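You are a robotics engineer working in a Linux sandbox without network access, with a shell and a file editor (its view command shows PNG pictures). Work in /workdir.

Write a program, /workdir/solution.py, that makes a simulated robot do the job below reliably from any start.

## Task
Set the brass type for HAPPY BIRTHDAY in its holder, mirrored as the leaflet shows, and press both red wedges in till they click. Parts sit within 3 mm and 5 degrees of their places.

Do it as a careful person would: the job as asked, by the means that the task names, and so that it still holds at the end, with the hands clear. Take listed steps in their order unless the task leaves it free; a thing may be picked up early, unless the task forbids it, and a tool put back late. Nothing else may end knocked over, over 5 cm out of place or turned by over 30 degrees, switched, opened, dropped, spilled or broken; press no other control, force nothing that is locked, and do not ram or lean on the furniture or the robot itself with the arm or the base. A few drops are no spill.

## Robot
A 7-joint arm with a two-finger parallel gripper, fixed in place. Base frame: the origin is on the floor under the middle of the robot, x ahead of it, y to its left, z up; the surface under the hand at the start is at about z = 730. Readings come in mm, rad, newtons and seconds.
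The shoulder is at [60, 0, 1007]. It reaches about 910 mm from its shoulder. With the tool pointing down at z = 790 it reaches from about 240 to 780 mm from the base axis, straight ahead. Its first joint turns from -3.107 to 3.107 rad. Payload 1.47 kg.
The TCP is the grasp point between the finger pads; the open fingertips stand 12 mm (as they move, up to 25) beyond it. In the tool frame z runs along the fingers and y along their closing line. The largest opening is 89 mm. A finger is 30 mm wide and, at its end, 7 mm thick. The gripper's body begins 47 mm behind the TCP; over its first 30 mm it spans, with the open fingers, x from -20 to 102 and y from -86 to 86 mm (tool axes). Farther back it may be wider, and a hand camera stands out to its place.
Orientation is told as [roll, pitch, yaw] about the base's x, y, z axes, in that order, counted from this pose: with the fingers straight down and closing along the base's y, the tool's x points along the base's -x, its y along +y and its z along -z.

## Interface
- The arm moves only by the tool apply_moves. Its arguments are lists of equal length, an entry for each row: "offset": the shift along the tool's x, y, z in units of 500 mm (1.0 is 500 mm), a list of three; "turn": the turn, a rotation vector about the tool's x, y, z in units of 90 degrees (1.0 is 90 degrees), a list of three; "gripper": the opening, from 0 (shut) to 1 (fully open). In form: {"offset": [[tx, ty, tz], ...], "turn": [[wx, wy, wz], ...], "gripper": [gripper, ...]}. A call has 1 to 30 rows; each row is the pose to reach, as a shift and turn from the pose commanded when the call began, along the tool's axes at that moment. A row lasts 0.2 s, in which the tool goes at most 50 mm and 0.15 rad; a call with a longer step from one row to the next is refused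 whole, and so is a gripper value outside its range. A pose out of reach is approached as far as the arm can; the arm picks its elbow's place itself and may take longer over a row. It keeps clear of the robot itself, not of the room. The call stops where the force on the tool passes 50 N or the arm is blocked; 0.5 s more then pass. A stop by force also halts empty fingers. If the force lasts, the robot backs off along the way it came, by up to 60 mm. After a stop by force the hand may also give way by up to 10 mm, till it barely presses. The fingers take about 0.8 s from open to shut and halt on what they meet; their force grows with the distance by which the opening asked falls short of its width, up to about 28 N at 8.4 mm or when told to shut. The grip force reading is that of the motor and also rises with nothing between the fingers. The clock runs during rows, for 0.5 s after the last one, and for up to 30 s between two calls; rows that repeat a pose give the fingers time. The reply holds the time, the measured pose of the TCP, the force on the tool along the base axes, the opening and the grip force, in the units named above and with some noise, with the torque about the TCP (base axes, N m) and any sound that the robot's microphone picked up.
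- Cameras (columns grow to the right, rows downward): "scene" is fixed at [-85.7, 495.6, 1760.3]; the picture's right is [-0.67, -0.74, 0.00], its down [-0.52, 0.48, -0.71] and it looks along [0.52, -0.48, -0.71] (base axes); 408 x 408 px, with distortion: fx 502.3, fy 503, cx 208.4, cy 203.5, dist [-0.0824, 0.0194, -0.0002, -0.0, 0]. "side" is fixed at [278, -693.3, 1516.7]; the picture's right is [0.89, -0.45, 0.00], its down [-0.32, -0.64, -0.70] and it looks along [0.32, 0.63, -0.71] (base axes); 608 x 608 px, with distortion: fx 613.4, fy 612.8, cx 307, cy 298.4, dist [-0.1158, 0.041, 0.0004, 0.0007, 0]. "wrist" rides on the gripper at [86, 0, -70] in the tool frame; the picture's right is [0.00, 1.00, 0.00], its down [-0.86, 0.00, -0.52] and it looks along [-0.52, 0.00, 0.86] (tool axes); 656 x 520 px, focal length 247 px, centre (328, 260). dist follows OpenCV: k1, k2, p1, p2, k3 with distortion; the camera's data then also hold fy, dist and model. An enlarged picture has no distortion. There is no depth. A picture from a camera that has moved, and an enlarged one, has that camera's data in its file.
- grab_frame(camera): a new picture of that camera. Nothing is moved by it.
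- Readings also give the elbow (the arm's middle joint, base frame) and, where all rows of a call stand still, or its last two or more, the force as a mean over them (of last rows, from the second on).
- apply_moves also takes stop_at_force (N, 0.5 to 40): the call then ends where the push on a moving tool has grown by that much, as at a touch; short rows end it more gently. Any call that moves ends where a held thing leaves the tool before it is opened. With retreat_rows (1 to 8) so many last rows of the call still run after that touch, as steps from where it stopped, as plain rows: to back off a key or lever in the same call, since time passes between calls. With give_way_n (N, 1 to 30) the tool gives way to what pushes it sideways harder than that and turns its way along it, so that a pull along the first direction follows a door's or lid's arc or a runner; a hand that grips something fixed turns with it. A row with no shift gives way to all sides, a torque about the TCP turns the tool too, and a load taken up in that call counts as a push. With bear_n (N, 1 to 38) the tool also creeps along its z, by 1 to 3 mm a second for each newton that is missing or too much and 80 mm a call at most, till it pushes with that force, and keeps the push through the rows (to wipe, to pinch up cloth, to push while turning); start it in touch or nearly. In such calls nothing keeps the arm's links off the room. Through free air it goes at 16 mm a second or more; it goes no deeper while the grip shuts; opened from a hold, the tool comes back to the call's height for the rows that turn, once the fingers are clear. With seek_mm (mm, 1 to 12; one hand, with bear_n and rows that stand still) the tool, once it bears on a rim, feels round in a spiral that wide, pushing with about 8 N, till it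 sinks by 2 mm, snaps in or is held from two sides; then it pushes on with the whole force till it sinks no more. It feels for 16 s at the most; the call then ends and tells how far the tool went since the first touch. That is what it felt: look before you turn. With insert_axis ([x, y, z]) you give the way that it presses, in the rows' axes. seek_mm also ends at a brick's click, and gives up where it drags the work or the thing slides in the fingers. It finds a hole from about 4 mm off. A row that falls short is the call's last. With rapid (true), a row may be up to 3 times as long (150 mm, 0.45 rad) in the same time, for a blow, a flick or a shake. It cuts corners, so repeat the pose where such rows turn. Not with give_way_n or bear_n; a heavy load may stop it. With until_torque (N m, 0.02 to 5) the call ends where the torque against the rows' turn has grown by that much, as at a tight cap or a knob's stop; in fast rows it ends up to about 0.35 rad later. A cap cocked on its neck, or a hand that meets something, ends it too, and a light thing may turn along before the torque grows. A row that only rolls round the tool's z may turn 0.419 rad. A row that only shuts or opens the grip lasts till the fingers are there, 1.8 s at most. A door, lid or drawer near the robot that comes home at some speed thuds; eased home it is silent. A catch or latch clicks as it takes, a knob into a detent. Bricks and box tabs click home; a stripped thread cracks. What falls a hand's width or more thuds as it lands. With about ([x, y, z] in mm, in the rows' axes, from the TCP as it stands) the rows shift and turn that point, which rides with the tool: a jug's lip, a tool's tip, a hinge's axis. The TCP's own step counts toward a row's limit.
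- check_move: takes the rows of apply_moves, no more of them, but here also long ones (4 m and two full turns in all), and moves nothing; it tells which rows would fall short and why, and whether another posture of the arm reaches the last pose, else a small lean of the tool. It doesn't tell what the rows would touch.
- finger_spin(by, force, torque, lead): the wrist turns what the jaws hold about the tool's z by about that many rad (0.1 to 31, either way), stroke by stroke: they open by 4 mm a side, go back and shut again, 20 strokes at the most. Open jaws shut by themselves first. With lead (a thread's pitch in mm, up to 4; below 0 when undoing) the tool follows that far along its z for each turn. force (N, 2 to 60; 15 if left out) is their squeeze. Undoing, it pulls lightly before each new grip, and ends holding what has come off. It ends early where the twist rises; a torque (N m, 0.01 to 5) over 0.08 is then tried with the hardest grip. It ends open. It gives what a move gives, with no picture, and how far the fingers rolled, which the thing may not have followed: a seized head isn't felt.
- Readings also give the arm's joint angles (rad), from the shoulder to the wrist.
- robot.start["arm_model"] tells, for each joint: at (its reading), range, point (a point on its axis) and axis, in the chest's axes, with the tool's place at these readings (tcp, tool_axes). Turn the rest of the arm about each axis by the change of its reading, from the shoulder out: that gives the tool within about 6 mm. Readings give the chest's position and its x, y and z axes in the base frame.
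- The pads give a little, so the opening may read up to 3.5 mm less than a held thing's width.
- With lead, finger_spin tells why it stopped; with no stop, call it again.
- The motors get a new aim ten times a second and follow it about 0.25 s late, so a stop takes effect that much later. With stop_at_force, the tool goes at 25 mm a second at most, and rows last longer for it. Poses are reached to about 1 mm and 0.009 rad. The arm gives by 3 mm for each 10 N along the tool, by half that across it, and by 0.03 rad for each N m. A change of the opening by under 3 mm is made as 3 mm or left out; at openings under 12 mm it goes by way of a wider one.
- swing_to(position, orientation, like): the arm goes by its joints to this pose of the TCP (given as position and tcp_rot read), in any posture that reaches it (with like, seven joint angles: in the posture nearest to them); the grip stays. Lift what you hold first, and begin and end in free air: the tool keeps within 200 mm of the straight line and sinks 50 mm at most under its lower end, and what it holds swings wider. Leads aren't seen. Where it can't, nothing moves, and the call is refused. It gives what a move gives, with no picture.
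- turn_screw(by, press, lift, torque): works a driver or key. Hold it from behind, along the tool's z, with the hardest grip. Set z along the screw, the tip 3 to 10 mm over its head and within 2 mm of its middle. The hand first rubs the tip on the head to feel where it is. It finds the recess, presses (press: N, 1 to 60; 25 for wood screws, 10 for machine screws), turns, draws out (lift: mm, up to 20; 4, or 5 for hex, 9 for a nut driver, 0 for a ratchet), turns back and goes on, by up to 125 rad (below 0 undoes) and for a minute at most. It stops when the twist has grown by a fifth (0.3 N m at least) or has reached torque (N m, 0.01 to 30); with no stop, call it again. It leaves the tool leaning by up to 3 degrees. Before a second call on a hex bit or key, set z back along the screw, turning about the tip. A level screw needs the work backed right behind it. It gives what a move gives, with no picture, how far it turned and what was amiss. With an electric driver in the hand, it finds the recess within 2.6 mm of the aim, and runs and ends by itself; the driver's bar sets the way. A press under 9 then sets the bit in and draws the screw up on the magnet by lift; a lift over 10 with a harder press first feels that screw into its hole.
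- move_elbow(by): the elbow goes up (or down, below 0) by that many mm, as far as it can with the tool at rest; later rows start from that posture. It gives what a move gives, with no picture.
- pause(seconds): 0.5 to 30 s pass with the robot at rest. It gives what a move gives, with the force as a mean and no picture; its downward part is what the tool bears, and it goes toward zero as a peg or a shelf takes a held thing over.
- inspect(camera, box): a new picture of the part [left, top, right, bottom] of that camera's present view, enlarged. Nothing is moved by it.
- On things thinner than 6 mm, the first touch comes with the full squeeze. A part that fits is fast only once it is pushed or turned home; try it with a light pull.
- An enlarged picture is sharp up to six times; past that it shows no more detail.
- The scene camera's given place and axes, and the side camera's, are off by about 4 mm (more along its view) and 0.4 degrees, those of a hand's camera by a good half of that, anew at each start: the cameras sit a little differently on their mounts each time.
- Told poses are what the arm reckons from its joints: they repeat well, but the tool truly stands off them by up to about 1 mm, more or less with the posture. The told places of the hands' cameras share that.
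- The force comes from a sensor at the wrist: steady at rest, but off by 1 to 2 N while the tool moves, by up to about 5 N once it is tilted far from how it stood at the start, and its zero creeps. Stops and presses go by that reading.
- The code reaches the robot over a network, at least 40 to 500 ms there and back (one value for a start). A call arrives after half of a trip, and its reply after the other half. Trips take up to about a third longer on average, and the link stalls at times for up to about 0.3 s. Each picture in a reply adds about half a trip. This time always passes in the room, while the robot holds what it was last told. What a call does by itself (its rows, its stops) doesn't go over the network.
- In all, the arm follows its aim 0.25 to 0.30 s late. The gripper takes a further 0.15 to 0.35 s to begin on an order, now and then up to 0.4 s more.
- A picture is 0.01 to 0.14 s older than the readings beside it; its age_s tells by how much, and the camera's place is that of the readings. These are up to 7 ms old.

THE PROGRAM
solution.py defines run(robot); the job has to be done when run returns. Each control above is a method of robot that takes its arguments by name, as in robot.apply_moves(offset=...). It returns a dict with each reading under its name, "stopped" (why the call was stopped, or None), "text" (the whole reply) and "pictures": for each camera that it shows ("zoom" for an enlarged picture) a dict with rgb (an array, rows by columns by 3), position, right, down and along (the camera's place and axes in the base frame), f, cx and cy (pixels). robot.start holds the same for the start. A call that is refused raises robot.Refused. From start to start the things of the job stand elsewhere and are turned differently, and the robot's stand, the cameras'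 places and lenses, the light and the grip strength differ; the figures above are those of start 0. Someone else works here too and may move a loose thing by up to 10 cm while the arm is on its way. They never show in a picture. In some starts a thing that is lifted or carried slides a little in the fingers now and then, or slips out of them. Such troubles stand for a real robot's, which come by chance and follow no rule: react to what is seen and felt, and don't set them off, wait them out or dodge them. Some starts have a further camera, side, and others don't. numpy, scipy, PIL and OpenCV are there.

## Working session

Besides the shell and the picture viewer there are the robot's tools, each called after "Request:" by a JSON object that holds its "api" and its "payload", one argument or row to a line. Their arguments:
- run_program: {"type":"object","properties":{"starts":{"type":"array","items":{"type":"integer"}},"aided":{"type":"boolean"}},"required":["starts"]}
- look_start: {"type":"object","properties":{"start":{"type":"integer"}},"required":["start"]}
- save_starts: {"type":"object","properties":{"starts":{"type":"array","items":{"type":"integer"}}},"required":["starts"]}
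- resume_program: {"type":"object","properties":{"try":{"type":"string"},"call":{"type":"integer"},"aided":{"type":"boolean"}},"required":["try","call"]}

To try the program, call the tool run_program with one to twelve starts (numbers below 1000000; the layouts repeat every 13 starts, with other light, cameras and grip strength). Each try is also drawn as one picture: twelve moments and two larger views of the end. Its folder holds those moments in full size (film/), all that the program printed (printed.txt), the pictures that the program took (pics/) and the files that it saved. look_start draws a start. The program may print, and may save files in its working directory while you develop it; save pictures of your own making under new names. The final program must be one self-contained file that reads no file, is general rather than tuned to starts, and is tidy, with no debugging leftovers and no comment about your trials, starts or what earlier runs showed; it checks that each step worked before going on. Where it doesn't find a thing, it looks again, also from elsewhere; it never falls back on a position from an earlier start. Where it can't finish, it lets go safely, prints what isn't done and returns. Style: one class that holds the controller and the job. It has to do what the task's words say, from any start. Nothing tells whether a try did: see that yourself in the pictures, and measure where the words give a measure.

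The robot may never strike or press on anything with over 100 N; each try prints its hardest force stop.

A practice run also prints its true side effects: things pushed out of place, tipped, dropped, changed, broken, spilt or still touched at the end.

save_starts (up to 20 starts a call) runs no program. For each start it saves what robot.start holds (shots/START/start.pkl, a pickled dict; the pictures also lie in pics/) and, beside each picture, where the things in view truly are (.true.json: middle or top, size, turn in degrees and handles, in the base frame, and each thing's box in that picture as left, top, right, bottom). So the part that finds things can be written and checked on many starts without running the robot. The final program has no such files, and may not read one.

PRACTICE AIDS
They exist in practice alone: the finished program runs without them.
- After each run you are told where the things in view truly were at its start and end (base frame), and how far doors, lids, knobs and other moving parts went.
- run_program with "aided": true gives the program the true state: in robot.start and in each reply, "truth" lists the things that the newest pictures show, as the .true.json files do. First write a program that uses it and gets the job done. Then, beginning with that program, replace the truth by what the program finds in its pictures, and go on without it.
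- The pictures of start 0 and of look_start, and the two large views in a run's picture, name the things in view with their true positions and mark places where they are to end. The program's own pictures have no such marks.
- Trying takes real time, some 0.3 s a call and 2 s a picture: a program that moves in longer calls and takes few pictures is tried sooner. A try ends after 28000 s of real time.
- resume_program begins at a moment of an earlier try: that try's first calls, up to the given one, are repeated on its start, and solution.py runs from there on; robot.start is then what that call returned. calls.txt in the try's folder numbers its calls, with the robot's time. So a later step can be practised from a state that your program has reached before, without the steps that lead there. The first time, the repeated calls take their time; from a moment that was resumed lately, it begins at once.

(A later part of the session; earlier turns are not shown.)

```bash
cd /workdir && cat src/g_job.py; cat dev/log.py; cat dev/rp.py; cat o.sh; cat sub.py build.py
```

```text
    # ---------------------------------------------------------------- handling one part

    def relocate(self, part):
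        """Corrects a part's pose by a close look; tells whether it lay about as expected."""
        view = self.classify(self.close_up(part.pose[:3, 3] + CORNERS * (38, 38, 12)))
        freedom = (2.5, 2.5, 0.5, 0.005, 0.005, 0.08) if part.flat else (2, 2, 1, 0.05, 0.05, 0.08)
        found = self.best_twin(self.refine(part, [view], (4, 2.5, 1.5, 1, 0.7), freedom), [view], freedom)
        if found.score < 0.3 or (found.likeness or 1) < 0.8:
            raise RuntimeError("a part is not where it was")
        distance, angle = difference(part.pose, found.pose)
        part.pose = found.pose
        self.expect_nothing_new(view, part.pose[:3, 3])
        return distance < 4 and angle < 6

    def pick(self, part, slot):
        """Takes a part and lifts it; gives the plan for it, or None if there is none."""
        for _ in range(3):
            plan = self.plan(part, slot)
            if plan is None:
                return None
            self.travel(part.pose @ plan.grip @ pose(p=-UP * HOVER), plan.opening)
            if self.relocate(part):
                break
        else:
            raise RuntimeError("a part does not show clearly")
        tool = part.pose @ plan.grip
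        self.move(self.line(self.aim, tool @ pose(p=-UP * (HOVER - 15))))
        arrived = self.feel(tool) < 3
        if arrived:
            self.set_opening(0)
        if not (arrived and -5 < self.reading["width"] - plan.width < 3):
            self.let_go(plan.opening)
            raise RuntimeError("the fingers did not get hold of a part as planned")
        error = (inv(self.measured()) @ part.pose - inv(plan.grip))[:3, 3]
        self.held, self.grip = part, inv(shifted(inv(plan.grip), error * (1, 0, 1)))
        self.move(self.line(self.aim, shifted(self.aim, UP * 45), 15))
        return plan

    def has_slid(self):
        """Tells by sight whether the part has moved in the fingers, and if so finds how it sits now."""
        part, tool = self.held, self.measured()
        if self.reading["width"] < 3:
            raise RuntimeError("the part slipped out of the fingers")
        part.pose = tool @ inv(self.grip)
        view = self.classify(self.close_up(part.pose[:3, 3] + CORNERS * 22))
        ray = unit(part.pose[:3, 3] - view.pose[:3, 3])
        axes = np.c_[np.cross(tool[:3, 1], ray), tool[:3, 1], ray]

        def fit(doubt, drop=0, pitch=0):
            start = pose(rot(axes[:, 1] * pitch) @ part.pose[:3, :3], part.pose[:3, 3] - UP * drop)
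            return self.refine(new_part(part.label, start, part.half), [view], (3, 2, 1.2, 0.7, 0.7),
                               (2, 0.3, doubt, 0, 0.06, 0), axes)

        def slide(fitted):
            return np.divide(difference(fitted.pose, part.pose), (1.2, 3)).max()

        found = fit(0)
        if found.score < 0.6 or slide(found) > 1:
            others = [fit(1, *guess) for guess in itertools.product((1, 4, 7, 10), (-0.5, -0.25, 0, 0.25, 0.5))]
            found = max([found] + others, key=lambda fitted: fitted.score - 0.025 * slide(fitted))
        if found.score < 0.35 or slide(found) < 1:
            return False
        part.pose, self.grip = found.pose, inv(found.pose) @ tool
        return True

    def check_place(self, plan):
        """Makes sure that the place below is free, and finds the holder anew if that is the place."""
        self.held.pose = self.measured() @ inv(self.grip)
        if not plan.rest.slot:
            place = plan.goal[:3, 3]
            return self.expect_nothing_new(self.classify(self.close_up(place + CORNERS * (45, 45, 12))), place)
        view = self.classify(self.close_up(moved(self.holder, CORNERS * (HOLDER_HALF + 6))))
        self.expect_nothing_new(view, plan.goal[:3, 3])
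        blank(view.clear, view, self.hulls())
        fit = self.fit_holder([view], (4, 2, 1, 0.7), (2, 2, 1, 0.003, 0.003, 0.01))
        if fit.match < 0.5:
            raise RuntimeError("the holder is not where it was")
        self.holder = pose(turn_between(fit.pose[:3, 2], UP) @ fit.pose[:3, :3], fit.pose[:3, 3])
        plan.goal = self.holder @ plan.rest.slot.place

    def lower(self, plan):
        """Lowers the held part until it stands, and pushes type up to its neighbour; tells whether it got down."""
        tool, slot = plan.goal @ self.grip, plan.rest.slot
        along = self.holder[:3, 0] * (slot is not None and slot.part.label != WEDGE)
        self.move(self.line(self.aim, shifted(tool, UP * 27 - 5 * along)))
        self.feel(shifted(tool, -UP * 3 - 5 * along), 4)
        height = (self.measured() - tool)[2, 3]
        if height > (6 if along.any() else 9):
            self.follow(self.line(self.aim, shifted(self.aim, UP * (32 - height)), 15))
            return False
        if along.any():
            self.feel(shifted(tool, UP * (height + 0.3) + 1.5 * along), 5)
        return True

    def put(self, plan, slot):
        """Carries the held part to its place and sets it down."""
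        part = self.held
        for _ in range(5):
            self.travel(shifted(plan.goal @ self.grip, UP * 32))
            if self.has_slid() and plan.rest.slot:
                plan = self.replan(slot)
                if not plan.rest.slot:
                    continue
            self.check_place(plan)
            if self.lower(plan):
                break
        else:
            raise RuntimeError("the part met something on its way down")
        self.let_go(plan.width + 6)
        part.staged, part.studied = not plan.rest.slot, False
        self.settle(part)
        if plan.rest.slot:
            self.parts = [other for other in self.parts if other is not part]
            slot.tried = True
            slot.filled = self.seated(slot, [self.classify(self.close_up(plan.goal[:3, 3] + CORNERS * 25))])
            if not slot.filled:
                raise RuntimeError("the part does not stand in its slot")

    def let_go(self, opening):
        """Opens the fingers and draws them back."""
        if self.held is not None:
            self.held.pose = self.measured() @ inv(self.grip)
        self.set_opening(opening)
        self.held = None
        self.move(self.line(self.aim, self.aim @ pose(p=-UP * HOVER), 20))

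    def empty_hand(self):
        """Sets down whatever the fingers still hold, on the mat if there is a way there."""
        if self.held is None or self.reading["width"] < 3:
            self.held = None
            return
        try:
            plan = self.replan(None)
            self.travel(shifted(plan.goal @ self.grip, UP * 32))
        except (RuntimeError, self.robot.Refused) as trouble:
            print(f"The part is set down where it is: {trouble}.")
        self.feel(shifted(self.aim, UP * (TABLE_GUESS - self.aim[2, 3])), 4)
        self.let_go(self.reading["width"] + 6)

    # ---------------------------------------------------------------- the job

    def advance(self, slot):
        """Does the next thing that brings the right part nearer to a slot."""
        label = slot.part.label
        known = sorted((part for part in self.parts if part.label == label), key=lambda part: (not part.staged, -part.pose[2, 2]))
        unread = sorted((part for part in self.parts if part.label is None and label != WEDGE),
                        key=lambda part: np.abs(np.sort(part.half) - np.sort(slot.part.half)).sum())
        for part in known + [part for part in unread if not part.studied] + unread:
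            if part.label is None and not part.studied:
                return self.look_round(part)
            plan = self.pick(part, slot)
            if plan is not None:
                return self.put(plan, slot)
        raise RuntimeError(f"no {label} is to be had")

    def press(self, slot):
        """Presses a wedge with the shut fingers, clear of the type, ever harder until it clicks."""
        tools = [self.holder @ slot.place @ pose(attitude(yaw), (-2.5, 0, slot.part.half[2] + fingertip(0))) for yaw in (90, 270)]
        tool = min(tools, key=lambda T: abs(self.twist(T)))
        self.travel(shifted(tool, UP * 25), 0)
        self.feel(shifted(tool, -UP * 2), 3)
        for force in (12, 18, 24, 30, 37):
            if not self.clicked():
                self.follow([self.aim] * 7, bear_n=force)
        slot.locked = self.clicked() and (self.measured() - tool)[2, 3] < 2.5
        self.follow(self.line(self.aim, shifted(self.aim, UP * 50), 15))
        self.aim = self.measured()
        if not slot.locked:
            raise RuntimeError("a wedge does not click")

    def clicked(self):
        return any(sound in str(self.reading.get("heard")) for sound in ("snap", "click"))

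    def check_rows(self):
        """Looks at the finished rows from both sides."""
        views = []
        for aside in (50, -50):
            self.travel(self.eye_at(moved(self.holder, (aside, 20, 230)), self.holder[:3, :3] @ attitude(270, 20)), FULL_OPENING)
            views.append(self.classify(self.close_up(moved(self.holder, CORNERS * (HOLDER_HALF + 12)))))
        self.holder = self.fit_holder(views, (4, 2, 1, 0.7), (2, 2, 1, 0, 0, 0.02)).pose
        if not all(self.seated(slot, views) for slot in self.slots):
            raise RuntimeError("the rows do not look right")

    def attempt(self):
        """Takes stock and does all that is left to do."""
        if self.spots is None:
            self.find_bench()
        else:
            self.unwind()
        self.survey()
        for slot in self.slots:
            self.current = slot
            for _ in range(12):
                if not slot.filled:
                    self.advance(slot)
            if not slot.filled:
                raise RuntimeError(f"the {slot.part.label} does not get to its slot")
            if slot.part.label == WEDGE and not slot.locked:
                self.press(slot)
        self.check_rows()

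    def work(self):
        while self.current.failures < 8:
            try:
                self.empty_hand()
                self.attempt()
                print("Both rows are set and locked.")
                return
            except (RuntimeError, self.robot.Refused) as trouble:
                print(f"Starting afresh: {trouble}.")
                self.current.failures += 1
        self.give_up()

    def give_up(self):
        """Lets go, lifts the hand and tells what is left."""
        try:
            self.empty_hand()
            self.follow(self.line(self.aim, shifted(self.aim, UP * 60)))
        except (RuntimeError, self.robot.Refused) as trouble:
            print(f"The hand could not be cleared: {trouble}.")
        left = [f"set the {slot.part.label}" for slot in self.slots if not slot.filled]
        left += ["press a wedge home" for slot in self.slots if slot.part.label == WEDGE and not slot.locked]
        print("Not done:", ", ".join(left) or "confirm by sight that the rows are right")


def run(robot):
    Typesetter(robot).work()
import zlib, pickle, time, traceback, os
np.set_printoptions(precision=2, suppress=True, linewidth=200)
OUT = open('out.txt', 'w')
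def P(*a): print(*a, flush=True, file=OUT)
class Spy:
    def __init__(s, r): s.r = r; s.start = r.start; s.Refused = r.Refused; s.n = 0; s.t = 0; s.fmax = 0
    def __getattr__(s, k):
        f = getattr(s.r, k)
        def g(**kw):
            o = f(**kw); s.n += 1; s.t = o.get('time', s.t) or s.t
            if 'wrist_force' in o:
                snd = {a: b for a, b in o.items() if a == 'heard' and b}
                LOG.write(f"{s.n} {s.t:.1f} {k} rows={len(kw.get('offset', []))} { {a: b for a, b in kw.items() if a not in ('offset', 'turn', 'gripper', 'like')} } p={np.array(o['position'])} F={np.array(o['wrist_force'])} w={o['width']} q={np.array(o['joint angles'])} {(o['stopped'] or '')[:90]} {snd or ''}\n"); LOG.flush()
                if o['stopped'] and 'as was asked' not in o['stopped'] or snd: P('   !', s.n, str(o['stopped'])[:60], snd, np.array(o['wrist_force']))
            return o
        return g
def overlay(job, view, part, size=200, mm=60):
    c = part.pose[:3, 3]; z = size / mm * np.linalg.norm(c - view.pose[:3, 3]) / view.f
    M = np.c_[np.eye(2) * z, size / 2 - z * project(view, c)]; im = cv2.warpAffine(view.rgb, M, (size, size)); raw = im.copy()
    for (_, seg, _), col in zip(job.part_marks(part)(part.pose, view)[::-1], ((0, 255, 255), (255, 0, 255), (0, 0, 255))):
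        for a, b in (project(view, moved(part.pose, seg)) * z + M[:, 2]) if len(seg) else []:
            cv2.line(im, tuple((a * 16).astype(int)), tuple((b * 16).astype(int)), col, 1, cv2.LINE_AA, 4)
    return im
def nm(p): return f"{p.label} {p.pose[:3, 3].round(1)} up{p.pose[2, :3].round(2)} q{p.score:.2f} L{p.likeness or 0:.2f}"
class Dev(Typesetter):
    def __init__(s, r):
        global LOG
        LOG = open('moves.txt', 'w'); s.fits = []; s.sheet = []; s.k = 0; s.seen = []
        super().__init__(Spy(r))
    def say(s, *a): P(f'[{s.robot.n} {s.robot.t:.0f}s]', *a); LOG.write('# ' + ' '.join(map(str, a)) + '\n')
    def state(s):
        d = {k: v for k, v in s.__dict__.items() if k not in ('robot', 'fits', 'sheet', 'reading', 'stencils', 'seen', 'bench', 'spots')}
        pickle.dump({k: v for k, v in s.__dict__.items() if k in ('bench', 'spots')}, open('bench.pkl', 'wb'))
        with open('states.pkl', 'ab') as f: pickle.dump((s.robot.n, d), f)
    def keep(s, v):
        s.seen.append(dict(jpg=cv2.imencode('.jpg', v.rgb, [1, 97, cv2.IMWRITE_JPEG_SAMPLING_FACTOR, cv2.IMWRITE_JPEG_SAMPLING_FACTOR_444])[1], clear=cv2.imencode('.png', (v.clear * 255).astype(np.uint8))[1], pose=v.pose, f=v.f, centre=v.centre)); return v
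    def close_up(s, p): return s.keep(super().close_up(p))
    def mosaic(s): return s.keep(super().mosaic())
    def record(s, kind, fn, *args):
        d = {k: v for k, v in s.__dict__.items() if k not in ('robot', 'fits', 'sheet', 'reading', 'stencils', 'seen')}
        d['reading'] = {k: v for k, v in s.reading.items() if k != 'pictures'}
        n, blob, s.seen = s.robot.n, zlib.compress(pickle.dumps((d, args)), 1), []
        try: return fn(*args)
        finally:
            with open('rec.pkl', 'ab') as f: pickle.dump((n, kind, blob, s.seen), f)
    def refine(s, part, views, *a, **k):
        r = super().refine(part, views, *a, **k); s.fits = s.fits[-30:] + [(r, views)]; return r
    def snap(s, tag, best=None):
        if not s.fits: return
        r, views = max(s.fits, key=lambda f: f[0].score + (f[0].likeness or 0)) if best is None else (best, s.fits[-1][1])
        for v in views[:4]:
            im = overlay(s, v, r); cv2.putText(im, f'{s.robot.n} {tag} {r.label} {r.score:.2f} {r.likeness or 0:.2f}', (2, 12), 0, .4, (255, 255, 255)); s.sheet.append(im)
        s.fits = []
        return r
    def flush(s):
        for k in range(0, len(s.sheet), 35):
            ims = s.sheet[k:k + 35]; ims = ims + [np.zeros_like(ims[0])] * (-len(ims) % 7)
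            cv2.imwrite(f'sheet{k // 35}.jpg', np.vstack([np.hstack(ims[i:i + 7]) for i in range(0, len(ims), 7)])[..., ::-1])
    def unwind(s): s.say('  unwind', np.array(s.reading['joint angles'])); super().unwind()
    def check_place(s, plan): return s.record('check_place', super().check_place, plan)
    def check_rows(s): s.record('check_rows', super().check_rows); s.say('rows ok')
    def calibrate(s):
        super().calibrate(); s.say('cal', s.mount[:3, 3], rotvec(s.mount[:3, :3] @ spin(2, -90) @ spin(1, 31.1)) * 100)
    def survey(s):
        t = time.time(); s.record('survey', super().survey); s.fits = []
        s.say('survey', len(s.parts), 'holder', s.holder[:3, 3], rotvec(s.holder[:3, :3])[2].round(4), 'board', s.board[:3, 3], 'leaf', None if s.leaflet is None else (s.leaflet[:3, 3], s.leaflet[:3, 1]), f'{time.time() - t:.0f}s', ''.join('#' if x.filled else '.' for x in s.slots))
        P('    ' + ' '.join(f'{str(p.label)[0]}{p.score:.2f}' for p in s.parts))
        for p in s.parts: LOG.write('#   ' + nm(p) + '\n')
    def look_round(s, part):
        s.fits = []
        try: s.record('look_round', super().look_round, part)
        finally:
            r = s.snap('round'); s.say('round', nm(part), '->', r and nm(r))
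    def plan(s, part, slot):
        t = time.time(); o = super().plan(part, slot)
        if o is None: s.say('NO PLAN', nm(part)); return o
        T = part.pose @ o.grip; U = o.goal @ o.grip
        s.say('plan', nm(part), '->', 'SLOT' if o.rest.slot else f'mat{o.goal[:3, 3].round()} up{o.goal[2, :3].round()}', f'merit {o.merit:.0f} w{o.width:.0f}/{o.opening:.0f} tilt {np.degrees(np.arccos(min(1, -T[2, 2]))):.0f}/{np.degrees(np.arccos(min(1, -U[2, 2]))):.0f} tw {s.twist(T):.1f}/{s.twist(U):.1f} g{o.grip[:3, 3].round(1)} {time.time() - t:.1f}s')
        return o
    def relocate(s, part):
        s.fits = []; a = part.pose
        try: return s.record('relocate', super().relocate, part)
        finally:
            r = s.snap('hover'); s.say('  hover d', (r.pose - a)[:3, 3], f'{difference(a, r.pose)[1]:.1f}deg q{r.score:.2f} L{r.likeness or 0:.2f}')
    def has_slid(s):
        s.fits = []; g = s.grip; tool = s.measured(); res = None
        try: res = s.record('has_slid', super().has_slid); return res
        finally:
            f0 = s.fits and s.fits[0][0]; r = s.snap('hold', next((f[0] for f in s.fits if f[0].pose is s.held.pose), f0) if f0 else None)
            for r in ([f0, r] if res else [f0]) if r else []:
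                G = inv(tool) @ r.pose; s.say('  hold', 'SLID' if res else '', G[:3, 3] - inv(g)[:3, 3], np.degrees(rotvec(G[:3, :3] @ g[:3, :3]))[1].round(1), f'q{r.score:.2f} L{r.likeness or 0:.2f} w{s.reading["width"]}')
    def follow(s, *a, **k):
        ok = super().follow(*a, **k); LOG.write(f'      err {(s.measured() - s.aim)[:3, 3]} {rotvec(s.measured()[:3, :3] @ s.aim[:3, :3].T) * 100}\n'); return ok
    def fit_holder(s, views, *a):
        f = super().fit_holder(views, *a)
        if len(views) == 1: s.say('  holder', f.pose[:3, 3], (rotvec(f.pose[:3, :3] @ spin(2, 90)) * 100), f'm{f.match:.2f}')
        return f
    def feel(s, goal, *a):
        r = super().feel(goal, *a); s.say('  feel', (s.measured() - goal)[:3, 3], 'F', np.array(s.reading['wrist_force'])); return r
    def seated(s, slot, views):
        s.fits = []; ok = super().seated(slot, views); r = s.snap('set') if len(views) == 1 or not ok else None
        if r: D = inv(s.holder @ slot.place) @ r.pose; s.say('  seated', slot.part.label, ok, D[:3, 3], np.degrees(rotvec(D[:3, :3])), f'q{r.score:.2f} L{r.likeness or 0:.2f}')
        return ok
    def press(s, slot):
        s.state()
        try: super().press(slot)
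        finally: s.say('press', slot.locked)
    def attempt(s):
        try: return super().attempt()
        except Exception as e: s.say('TROUBLE', repr(e)[:120], [x.name for x in traceback.extract_tb(e.__traceback__) if x.name not in ('attempt', 'record', 'advance')][-4:]); raise
    def advance(s, slot):
        s.state()
        return super().advance(slot)
def run(robot):
    job = Dev(robot)
    try: job.work()
    except Exception: traceback.print_exc(file=OUT); print(traceback.format_exc()[-300:])
    finally: job.flush(); job.say('end'); print(''.join('#' if x.filled else '.' for x in job.slots))
"""Offline replay of recorded perception calls with the current src code."""
import pickle, zlib, glob, sys, time
exec(''.join(open(f).read() for f in sorted(glob.glob('/workdir/src/*.py'))))
np.set_printoptions(precision=2, suppress=True, linewidth=200)
_l = open('/workdir/dev/log.py').read(); exec(_l[_l.index('def overlay'):_l.index('class Dev')])
class Off(Typesetter):
    def __init__(s): s.stencils = {l: s.stencil(l) for l in GLYPHS}
    def travel(s, *a): pass
    def close_up(s, p): return s.queue.pop(0)
    def mosaic(s): return s.classify(s.queue.pop(0))
def view(d): return Record(rgb=cv2.imdecode(d['jpg'], 1), clear=cv2.imdecode(d['clear'], 0).astype(np.float32) / 255, pose=d['pose'], f=d['f'], centre=d['centre'])
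def rundir(run): return sorted(glob.glob(f'/workdir/runs/{run}*'))[-1]
def records(run, kinds=None, at=None, cls=None):
    with open(rundir(run) + '/rec.pkl', 'rb') as f:
        while True:
            try: n, kind, blob, seen = pickle.load(f)
            except EOFError: return
            if kinds and kind not in kinds or at is not None and n not in at: continue
            d, args = pickle.loads(zlib.decompress(blob)); s = (cls or Off)(); s.__dict__.update(d)
            s.views = [view(v) for v in seen]; s.queue = list(s.views)
            yield n, kind, s, args
def sheet(ims, f='/tmp/a.jpg', cols=7):
    ims = list(ims) + [np.zeros_like(ims[0])] * (-len(ims) % cols)
    cv2.imwrite(f, np.vstack([np.hstack(ims[i:i + cols]) for i in range(0, len(ims), cols)])[..., ::-1])
def states(run):
    out = {}
    with open(rundir(run) + '/states.pkl', 'rb') as f:
        while True:
            try: n, d = pickle.load(f)
            except EOFError: return out
            s = Off(); s.__dict__.update(d); s.__dict__.update(pickle.load(open(rundir(run) + '/bench.pkl', 'rb'))); s.reading = dict(width=89.); out[n] = s
#!/bin/bash
# usage: o.sh RUNPREFIX [all]   brief digest of a run
for d in $(ls -d /workdir/runs/${1}*); do echo "== $d"
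if [ -n "$2" ]; then cut -c1-${W:-175} $d/out.txt; else
grep 'TROUBLE\|SLID\|!\|NO PLAN\|press\|rows ok\|end$\|False\|Error\|unwind\|^    [A-Za-z*][0-9]' $d/out.txt | cut -c1-${W:-175}; fi; done
def sub(f,a,b):
    s=open(f).read(); assert a in s,(f,a); open(f,'w').write(s.replace(a,b))
def between(f,a,b,new):
    s=open(f).read(); i=s.index(a); j=s.index(b,i+1) if b else len(s); open(f,'w').write(s[:i]+new+s[j:])
import sys,glob
s=''.join(open(f).read() for f in sorted(glob.glob('/workdir/src/*.py')))
for f in sys.argv[1:]: s+='\n\n'+open(f).read()
open('/workdir/solution.py','w').write(s)
```

```bash
cd /workdir; ls runs | tail -30; ls dev; ./o.sh 025_start2; cat dev/truth.py
```

```text
011_start8
011_start9
012_start11
012_start13
013_start0
014_start1
015_start10
015_start11
015_start12
015_start4
015_start41
015_start5
015_start50001
015_start6
015_start7
015_start8
015_start9
016_start9
017_start9
018_start9
019_start9
020_start9
021_start9
022_start9
023_start9
024_start1
025_start0
025_start10
025_start12
025_start2
base.py
cal.py
cal2.py
cal3.py
e1.py
e2.py
gly.py
gly2.py
gly3.py
log.py
mos.py
motion.py
p1.py
p2.py
rp.py
shape.py
t1.py
t2.py
truth.py
vis.py
== /workdir/runs/025_start2
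    w0.69 w0.62 N0.61 N0.73 H0.84 A0.93 K0.91 *0.89 I0.85 Y0.84 H0.92 R0.86 *0.94 T0.91 B0.93 E0.95 P0.93 D0.91 Y0.88
[127 218s] NO PLAN None [744.4 494.8 738. ] up[ 0.13 -0.02 -0.99] q0.64 L0.00
[127 218s] TROUBLE RuntimeError('no P is to be had') []
[127 218s]   unwind [0.01 0.05 0.07 2.52 0.18 0.32 2.73]
    w0.69 w0.65 N0.79 N0.72 H0.84 K0.92 I0.85 *0.94 Y0.83 T0.91 R0.83 B0.94 E0.96 D0.89 Y0.90
[194 338s]   hold SLID [-0.78  0.86 -0.76] 1.9 q0.60 L0.00 w23.1
[194 338s]   hold SLID [-0.78  0.86 -0.76] 1.9 q0.60 L0.00 w23.1
[293 538s] TROUBLE RuntimeError('a part is not where it was') ['pick', 'relocate', 'relocate']
[293 538s]   unwind [-0.21  0.78  0.27  1.34 -0.22  1.06 -1.26]
    w0.68 w0.63 N0.73 H0.89 K0.92 T0.91 I0.86 R0.81 D0.88 E0.95 Y0.90
   ! 358 stopped in row 4: the held thing left the tool; the commande {} [ 0.4  0.3 -0.1]
[358 641s] TROUBLE RuntimeError('the arm stopped on its way (stopped in row 4: the held thing left the tool; the commanded pose is now the  ['pick', 'move']
[358 641s]   unwind [ 0.02  0.6   0.6   1.77 -0.43  0.9  -0.14]
    w0.67 w0.62 N0.74 N0.58 H0.84 T0.91 K0.92 E0.95 Y0.91 D0.91
[527 965s] TROUBLE RuntimeError('no clear way') ['pick', 'travel']
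[527 965s]   unwind [ 0.67  0.54 -0.44  1.74  0.28  0.92  1.68]
    w0.70 w0.63 N0.74 K0.92 E0.93 Y0.91
[574 1038s] TROUBLE RuntimeError('no clear way') ['pick', 'travel']
[574 1038s]   unwind [0.01 0.05 0.06 2.52 0.19 0.32 2.72]
    w0.69 w0.61 N0.72 K0.93 Y0.88 E0.96
[623 1113s] TROUBLE RuntimeError('no clear way') ['pick', 'travel']
[623 1113s]   unwind [-0.01  0.05  0.08  2.52  0.2   0.32  2.72]
    w0.70 w0.62 N0.73 K0.91 E0.93 Y0.88
[670 1186s] TROUBLE RuntimeError('no clear way') ['pick', 'travel']
[670 1186s]   unwind [-0.01  0.05  0.08  2.52  0.18  0.32  2.74]
    w0.69 w0.62 N0.76 K0.92 E0.93 Y0.93
[716 1256s] TROUBLE RuntimeError('no clear way') ['pick', 'travel']
[716 1256s]   unwind [-0.14  0.05  0.21  2.52  0.17  0.32  2.74]
    w0.70 w0.60 N0.72 K0.91 E0.93 Y0.87
[778 1360s] NO PLAN A [460.  279.9 741.2] up[-1.  0.  0.] q0.81 L0.93
[778 1360s] TROUBLE RuntimeError('no A is to be had') []
[778 1360s]   unwind [ 0.13  0.3   0.49  2.15 -0.21  0.73  0.06]
    w0.68 w0.61 N0.80 K0.92 Y0.89 E0.92
[836 1450s]   hold SLID [ 0.22 -0.    0.2 ] 1.1 q0.58 L0.00 w25.2
[836 1450s]   hold SLID [-0.79 -0.01  1.07] 1.1 q0.66 L0.00 w25.2
[841 1459s] TROUBLE RuntimeError('no clear way') ['pick', 'travel']
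[841 1459s]   unwind [ 0.47  0.74  0.23  1.41 -0.16  1.46  0.03]
    w0.67 w0.63 N0.81 K0.93 E0.93 Y0.91
[894 1536s] TROUBLE RuntimeError('no clear way') ['pick', 'travel']
[895 1539s] end
import json,glob,numpy as np
def truth(s):
    seen={}
    for f in glob.glob(f'/workdir/shots/{s}/pics/*.true.json'):
        for t in json.load(open(f))['things']:
            v=list(t.values()); n=t['name']; lab='W' if 'wedge' in n else '*' if 'star' in n else n.split()[1].upper()
            seen[(n,tuple(t['centre']))]=dict(label=lab,p=np.array(t['centre']),size=v[2],yaw=v[3],tilt=v[4])
    return [seen[k] for k in sorted(seen)]
```

View /workdir/start0/pics/000_side.png

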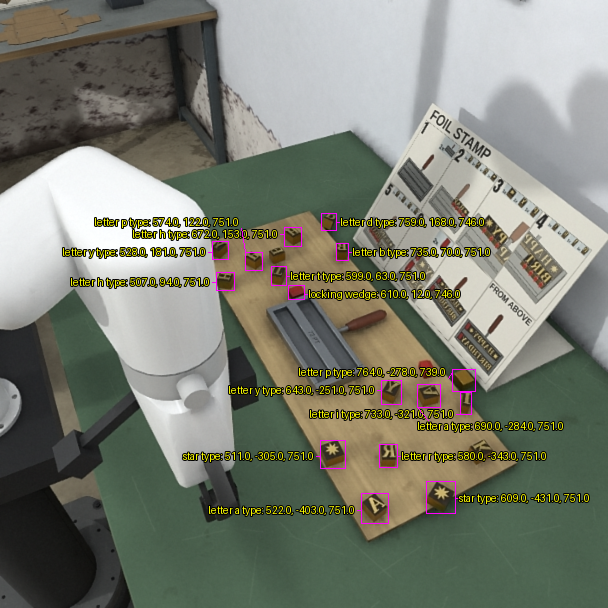

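```bash
cd /workdir && for r in 024_start1 025_start0 025_start10 025_start12 025_start2 023_start9 022_start9; do echo == $r; grep -n -B3 'left the tool' runs/$r/moves.txt | grep -v err | cut -c1-150; done; for r in 025_start0 025_start10 025_start12; do W=150 ./o.sh $r | grep -v unwind; done
```

```text
== 024_start1
== 025_start0
246-156 237.3 apply_moves rows=4 {} p=[ 415.3 -307.7  811.3] F=[-0.2  0.1 -0.5] w=25.1 q=[-0.48  0.25 -0.24  2.23  0.09  0.67  1.32]  
248:157 243.3 apply_moves rows=30 {} p=[ 575.7 -121.3  814.6] F=[-0.7  0.4  0. ] w=0.0 q=[-0.55  0.42  0.34  1.98 -0.2   0.78 -1.07] stopped in row 27
250:# TROUBLE RuntimeError('the arm stopped on its way (stopped in row 27: the held thing left the tool; the commanded pose is now the ['put', 'travel
== 025_start10
== 025_start12
1156-#   feel [ 0.25 -0.18  0.09] F [0.2 0.  0.1]
1157-919 1198.5 apply_moves rows=2 {} p=[ 569.5 -264.   776.7] F=[0.3 0.  0.3] w=25.2 q=[-0.23  0.61 -0.28  1.79  0.24  0.77  1.39]  
1159:920 1199.9 apply_moves rows=4 {} p=[ 569.6 -264.   821.4] F=[ 0.3  0.  -0.2] w=0.0 q=[-0.21  0.54 -0.31  1.77  0.21  0.86  1.41] stopped in row 4
1161:# TROUBLE RuntimeError('the arm stopped on its way (stopped in row 4: the held thing left the tool; the commanded pose is now the  ['pick', 'move
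== 025_start2
497-#   feel [ 0.48  0.06 -0.47] F [0.2 0.7 0.4]
498-357 639.2 apply_moves rows=2 {} p=[553.3 293.1 775.4] F=[0.2 0.9 0.5] w=25.2 q=[ 0.05  0.68  0.56  1.78 -0.48  0.82 -0.1 ]  
500:358 641.1 apply_moves rows=4 {} p=[553.4 292.9 820.7] F=[ 0.4  0.3 -0.1] w=0.0 q=[ 0.02  0.6   0.6   1.77 -0.43  0.9  -0.14] stopped in row 4: the
502:# TROUBLE RuntimeError('the arm stopped on its way (stopped in row 4: the held thing left the tool; the commanded pose is now the  ['pick', 'move'
== 023_start9
51-#   feel [-0.28 -0.25 -0.03] F [-0.1 -0.3  0.2]
52-51 54.2 apply_moves rows=2 {} p=[ 717.7 -208.1  779. ] F=[ 0.4 -0.3  0.4] w=25.5 q=[-0.64  1.11  0.64  1.03 -0.62  1.17 -0.87]  
54:52 55.8 apply_moves rows=4 {} p=[ 717.8 -207.6  824.7] F=[ 0.  -0.4  0.1] w=0.0 q=[-0.64  1.04  0.65  1.01 -0.58  1.25 -0.88] stopped in row 4: the
56:# TROUBLE RuntimeError('the arm stopped on its way (stopped in row 4: the held thing left the tool; the commanded pose is now the measured one)')
--
559-349 499.0 apply_moves rows=4 {} p=[612.6 370.9 821.7] F=[-0.2 -0.6 -0.8] w=25.2 q=[-2.01 -1.08  2.18  1.19  0.85  1.28  0.22]  
561:350 500.4 apply_moves rows=15 {} p=[600.6 313.3 820.8] F=[ 0.  -0.1 -0.1] w=0.0 q=[-1.91 -1.    2.09  1.46  0.9   1.21  0.39] stopped in row 4: th
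563:# TROUBLE RuntimeError('the arm stopped on its way (stopped in row 4: the held thing left the tool; the commanded pose is now the measured one)')
== 022_start9
84-67 78.3 apply_moves rows=4 {} p=[504.8  64.  820.9] F=[-0.1 -0.2 -0.9] w=25.2 q=[-0.41  0.19  0.56  2.31 -0.16  0.68  1.25]  
86:68 80.3 apply_moves rows=6 {} p=[606.4   4.7 815.9] F=[ 0.  -0.1  0. ] w=0.0 q=[-0.31  0.47  0.35  1.91 -0.22  0.81  1.74] stopped in row 6: the he
88:# TROUBLE RuntimeError('the arm stopped on its way (stopped in row 6: the held thing left the tool; the commanded pose is now the measured one)')
== /workdir/runs/025_start0
    w0.65 w0.65 N0.74 D0.87 *0.88 I0.86 K0.91 Y0.90 A0.93 B0.93 *0.87 Y0.89 H0.93 H0.89 A0.89 E0.94 R0.92 T0.92 P0.88
   ! 157 stopped in row 27: the held thing left the tool; the command {} [-0.7  0.4  0. ]
[157 243s] TROUBLE RuntimeError('the arm stopped on its way (stopped in row 27: the held thing left the tool; the commanded pose is now the ['put', 't
    w0.65 w0.64 D0.83 I0.69 I0.87 *0.91 Y0.92 K0.92 B0.93 Y0.90 A0.87 H0.88 T0.90 E0.94 R0.92
[198 271s] TROUBLE RuntimeError('no P is to be had') []
    w0.64 w0.61 D0.86 N0.84 *0.91 I0.86 K0.91 Y0.91 B0.90 Y0.89 A0.89 H0.87 E0.94 T0.92 R0.90
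[345 502s] TROUBLE RuntimeError('a part is not where it was') ['pick', 'relocate', 'relocate']
    w0.64 w0.64 D0.91 I0.85 K0.90 Y0.90 A0.88 H0.91 E0.95 T0.92 R0.91
[387 538s] TROUBLE RuntimeError('a part is not where it was') ['pick', 'relocate', 'relocate']
    w0.62 w0.63 N0.51 I0.86 K0.91 Y0.87 A0.86 H0.88 T0.92 E0.95 R0.92
[428 577s] TROUBLE RuntimeError('a part is not where it was') ['pick', 'relocate', 'relocate']
    w0.64 w0.65 D0.82 K0.91 I0.86 Y0.88 A0.87 H0.91 E0.94 T0.92 R0.92
[618 856s] NO PLAN wedge [ 400.4 -320.8  735.6] up[ 1. -0.  0.] q0.64 L0.00
[640 898s] TROUBLE RuntimeError('a part does not show clearly') ['pick']
    w0.62 w0.68 K0.90 E0.94
   ! 698 None {'heard': 'snap'} [-7.9  0.8 17.8]
[699 966s] press True
[712 984s] NO PLAN wedge [ 400.1 -319.9  736.9] up[ 1.  0. -0.] q0.62 L0.00
[712 984s] TROUBLE RuntimeError('no wedge is to be had') []
    w0.61 K0.90 E0.95
[760 1031s] NO PLAN wedge [ 399.9 -320.1  736.8] up[-1.  0. -0.] q0.61 L0.00
[760 1031s] TROUBLE RuntimeError('no wedge is to be had') []
    w0.62 K0.90 E0.94
[811 1081s] NO PLAN wedge [ 420.5 -299.7  737.2] up[1. 0. 0.] q0.62 L0.00
[811 1081s] TROUBLE RuntimeError('no wedge is to be had') []
    w0.62 K0.92 E0.94
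[861 1130s] NO PLAN wedge [ 420.4 -299.9  736.7] up[ 1.  0. -0.] q0.62 L0.00
[861 1130s] TROUBLE RuntimeError('no wedge is to be had') []
    w0.62 K0.91 E0.95
   ! 943 None {'heard': 'snap'} [-8.1  0.8 17.5]
[944 1245s] press True
[948 1248s] rows ok
[948 1248s] end
== /workdir/runs/025_start10
    w0.71 w0.62 N0.58 N0.68 N0.58 I0.74 K0.91 A0.92 *0.91 P0.75 B0.91 A0.91 R0.86 *0.88 P0.88 Y0.93 E0.95 H0.90 T0.91
[255 366s]   hold SLID [0.17 0.01 0.14] -0.1 q0.37 L0.00 w23.0
[255 366s]   hold SLID [-0.95  0.9   1.29] 0.3 q0.73 L0.00 w23.0
[326 486s]   hold SLID [-0.67  0.92 -0.59] -1.1 q0.42 L0.00 w23.0
[326 486s]   hold SLID [-2.1   1.12  1.51] -0.4 q0.80 L0.00 w23.0
[432 666s]   hold SLID [0.4  0.01 0.39] -4.0 q0.49 L0.00 w25.4
[432 666s]   hold SLID [-0.15  0.    0.98] -3.8 q0.49 L0.00 w25.4
   ! 443 None {'heard': 'snap'} [-10.4  -4.   23.1]
[444 687s] press True
[457 704s] NO PLAN wedge [420.1 300.5 737. ] up[-1. -0. -0.] q0.62 L0.00
[457 704s] TROUBLE RuntimeError('no wedge is to be had') []
    w0.62 K0.91 E0.92
[508 751s] NO PLAN wedge [420.  300.  736.9] up[1. 0. 0.] q0.62 L0.00
[508 751s] TROUBLE RuntimeError('no wedge is to be had') []
    w0.63 K0.91 E0.96
[561 797s] NO PLAN wedge [420.5 300.  736.7] up[-1. -0.  0.] q0.63 L0.00
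[561 797s] TROUBLE RuntimeError('no wedge is to be had') []
    w0.61 K0.91 E0.95
[614 846s] NO PLAN wedge [420.2 300.5 736.8] up[-1.  0.  0.] q0.61 L0.00
[614 846s] TROUBLE RuntimeError('no wedge is to be had') []
    w0.64 K0.92 E0.93
[666 894s] NO PLAN wedge [420.  300.1 736.8] up[-1. -0.  0.] q0.64 L0.00
[666 894s] TROUBLE RuntimeError('no wedge is to be had') []
    w0.62 K0.91 E0.95
[718 942s] NO PLAN wedge [420.7 300.9 736.6] up[-1.  0.  0.] q0.62 L0.00
[718 942s] TROUBLE RuntimeError('no wedge is to be had') []
    w0.60 K0.91 E0.96
[767 991s] NO PLAN wedge [420.1 300.7 736.7] up[-1. -0.  0.] q0.60 L0.00
[767 991s] TROUBLE RuntimeError('no wedge is to be had') []
    w0.64 K0.92 E0.95
   ! 850 None {'heard': 'snap'} [-5.3 -2.6 16.1]
[851 1092s] press True
[855 1095s] rows ok
[855 1095s] end
== /workdir/runs/025_start12
    w0.61 w0.44 N0.76 N0.86 N0.34 P0.81 D0.93 T0.86 K0.90 P0.85 A0.83 H0.89 H0.89 *0.77 A0.89 Y0.88 E0.93 Y0.93 B0.92
[138 180s]   hold SLID [ 1.22 -0.34  1.  ] -4.1 q0.68 L0.70 w25.2
[138 180s]   hold SLID [-0.87 -0.03  4.19] -2.6 q0.91 L0.86 w25.2
[194 286s] NO PLAN * [399.2 318.9 741.5] up[ 0.71  0.71 -0.  ] q0.75 L0.84
[207 309s] NO PLAN * [399.2 318.9 741.5] up[ 0.71  0.71 -0.  ] q0.75 L0.84
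[215 325s] NO PLAN * [399.2 318.9 741.5] up[ 0.71  0.71 -0.  ] q0.75 L0.84
[215 325s] TROUBLE RuntimeError('no * is to be had') []
    w0.61 w0.47 N0.74 N0.75 N0.76 T0.83 D0.92 K0.90 A0.89 H0.88 Y0.85 E0.94 B0.94
[297 426s]   hold SLID [-0.11  0.71 -0.09] -0.2 q0.54 L0.00 w23.0
[297 426s]   hold SLID [-0.93  1.19  0.93] -0.2 q0.85 L0.00 w23.0
[319 469s]   hold SLID [-0.23 -0.05 -0.2 ] -3.9 q0.49 L0.00 w23.0
[319 469s]   hold SLID [-0.76  1.17  1.5 ] -0.5 q0.86 L0.00 w23.0
[332 492s] TROUBLE RuntimeError('no clear way') ['pick', 'travel']
    w0.61 w0.49 N0.75 N0.84 *0.71 T0.85 D0.92 K0.90 A0.91 H0.84 B0.94 E0.94 Y0.87
[388 545s]   hold SLID [-0.43  0.03 -0.38] -4.3 q0.86 L0.94 w25.2
[388 545s]   hold SLID [-1.52  0.04  1.13] -3.5 q0.91 L0.95 w25.2
[399 564s] TROUBLE RuntimeError('a part does not show clearly') ['pick']
    w0.44 w0.61 N0.84 N0.74 D0.91 T0.89 K0.89 *0.86 A0.91 H0.84 B0.94 Y0.87 E0.94
[501 688s] NO PLAN I [418.9 239.4 736.6] up[1. 0. 0.] q0.80 L0.90
[509 704s] NO PLAN I [418.9 239.4 736.6] up[1. 0. 0.] q0.80 L0.90
[509 704s] TROUBLE RuntimeError('no I is to be had') []
    w0.61 w0.48 N0.81 N0.81 T0.89 D0.92 K0.90 A0.91 H0.88 E0.94 Y0.89
[612 837s] TROUBLE RuntimeError('no clear way') ['pick', 'travel']
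    w0.61 w0.47 N0.80 T0.87 D0.91 K0.90 A0.91 H0.90 E0.94 Y0.87
[665 888s] TROUBLE RuntimeError('no clear way') ['pick', 'travel']
    w0.61 w0.51 N0.76 T0.85 D0.93 K0.90 A0.91 H0.87 E0.94 Y0.87
[719 938s] TROUBLE RuntimeError('no clear way') ['pick', 'travel']
    w0.60 w0.48 N0.81 T0.84 D0.91 K0.90 A0.90 H0.90 Y0.89 E0.94
[772 989s] TROUBLE RuntimeError('no clear way') ['pick', 'travel']
    w0.50 w0.62 N0.83 T0.88 D0.92 K0.90 A0.91 H0.88 Y0.87 E0.94
[875 1127s]   hold SLID [0.58 0.02 0.57] 4.7 q0.79 L0.86 w25.2
[875 1127s]   hold SLID [0.58 0.02 0.57] 4.7 q0.79 L0.86 w25.2
   ! 920 stopped in row 4: the held thing left the tool; the commande {} [ 0.3  0.  -0.2]
[920 1200s] TROUBLE RuntimeError('the arm stopped on its way (stopped in row 4: the held thing left the tool; the commanded pose is now the  ['pick', 
    w0.61 w0.51 A0.83 K0.91 Y0.87 E0.94
[1005 1295s] TROUBLE RuntimeError('no clear way') ['pick', 'travel']
    w0.60 w0.49 K0.89 E0.94
[1048 1335s] TROUBLE RuntimeError('no clear way') ['put', 'travel']
    w0.60 w0.46 K0.91 E0.94
   ! 1132 None {'heard': 'snap'} [-7.4 -1.1 17.7]
[1133 1464s] press True
[1142 1477s] TROUBLE RuntimeError('the fingers did not get hold of a part as planned') ['pick']
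    w0.53 K0.89 E0.88
[1186 1523s]   hold SLID [ 1.05 -0.01  1.05] 8.0 q0.46 L0.00 w25.6
[1186 1523s]   hold SLID [ 0.53 -0.01  1.67] 8.1 q0.46 L0.00 w25.6
[1203 1560s]   hold SLID [-0.1   0.03 -0.09] 3.4 q0.68 L0.00 w25.2
[1203 1560s]   hold SLID [ 0.21  0.03 -0.5 ] 4.8 q0.73 L0.00 w25.2
   ! 1226 None {'heard': 'snap'} [-7.  -1.1 16.6]
[1227 1601s] press True
[1231 1604s] rows ok
[1231 1604s] end
```

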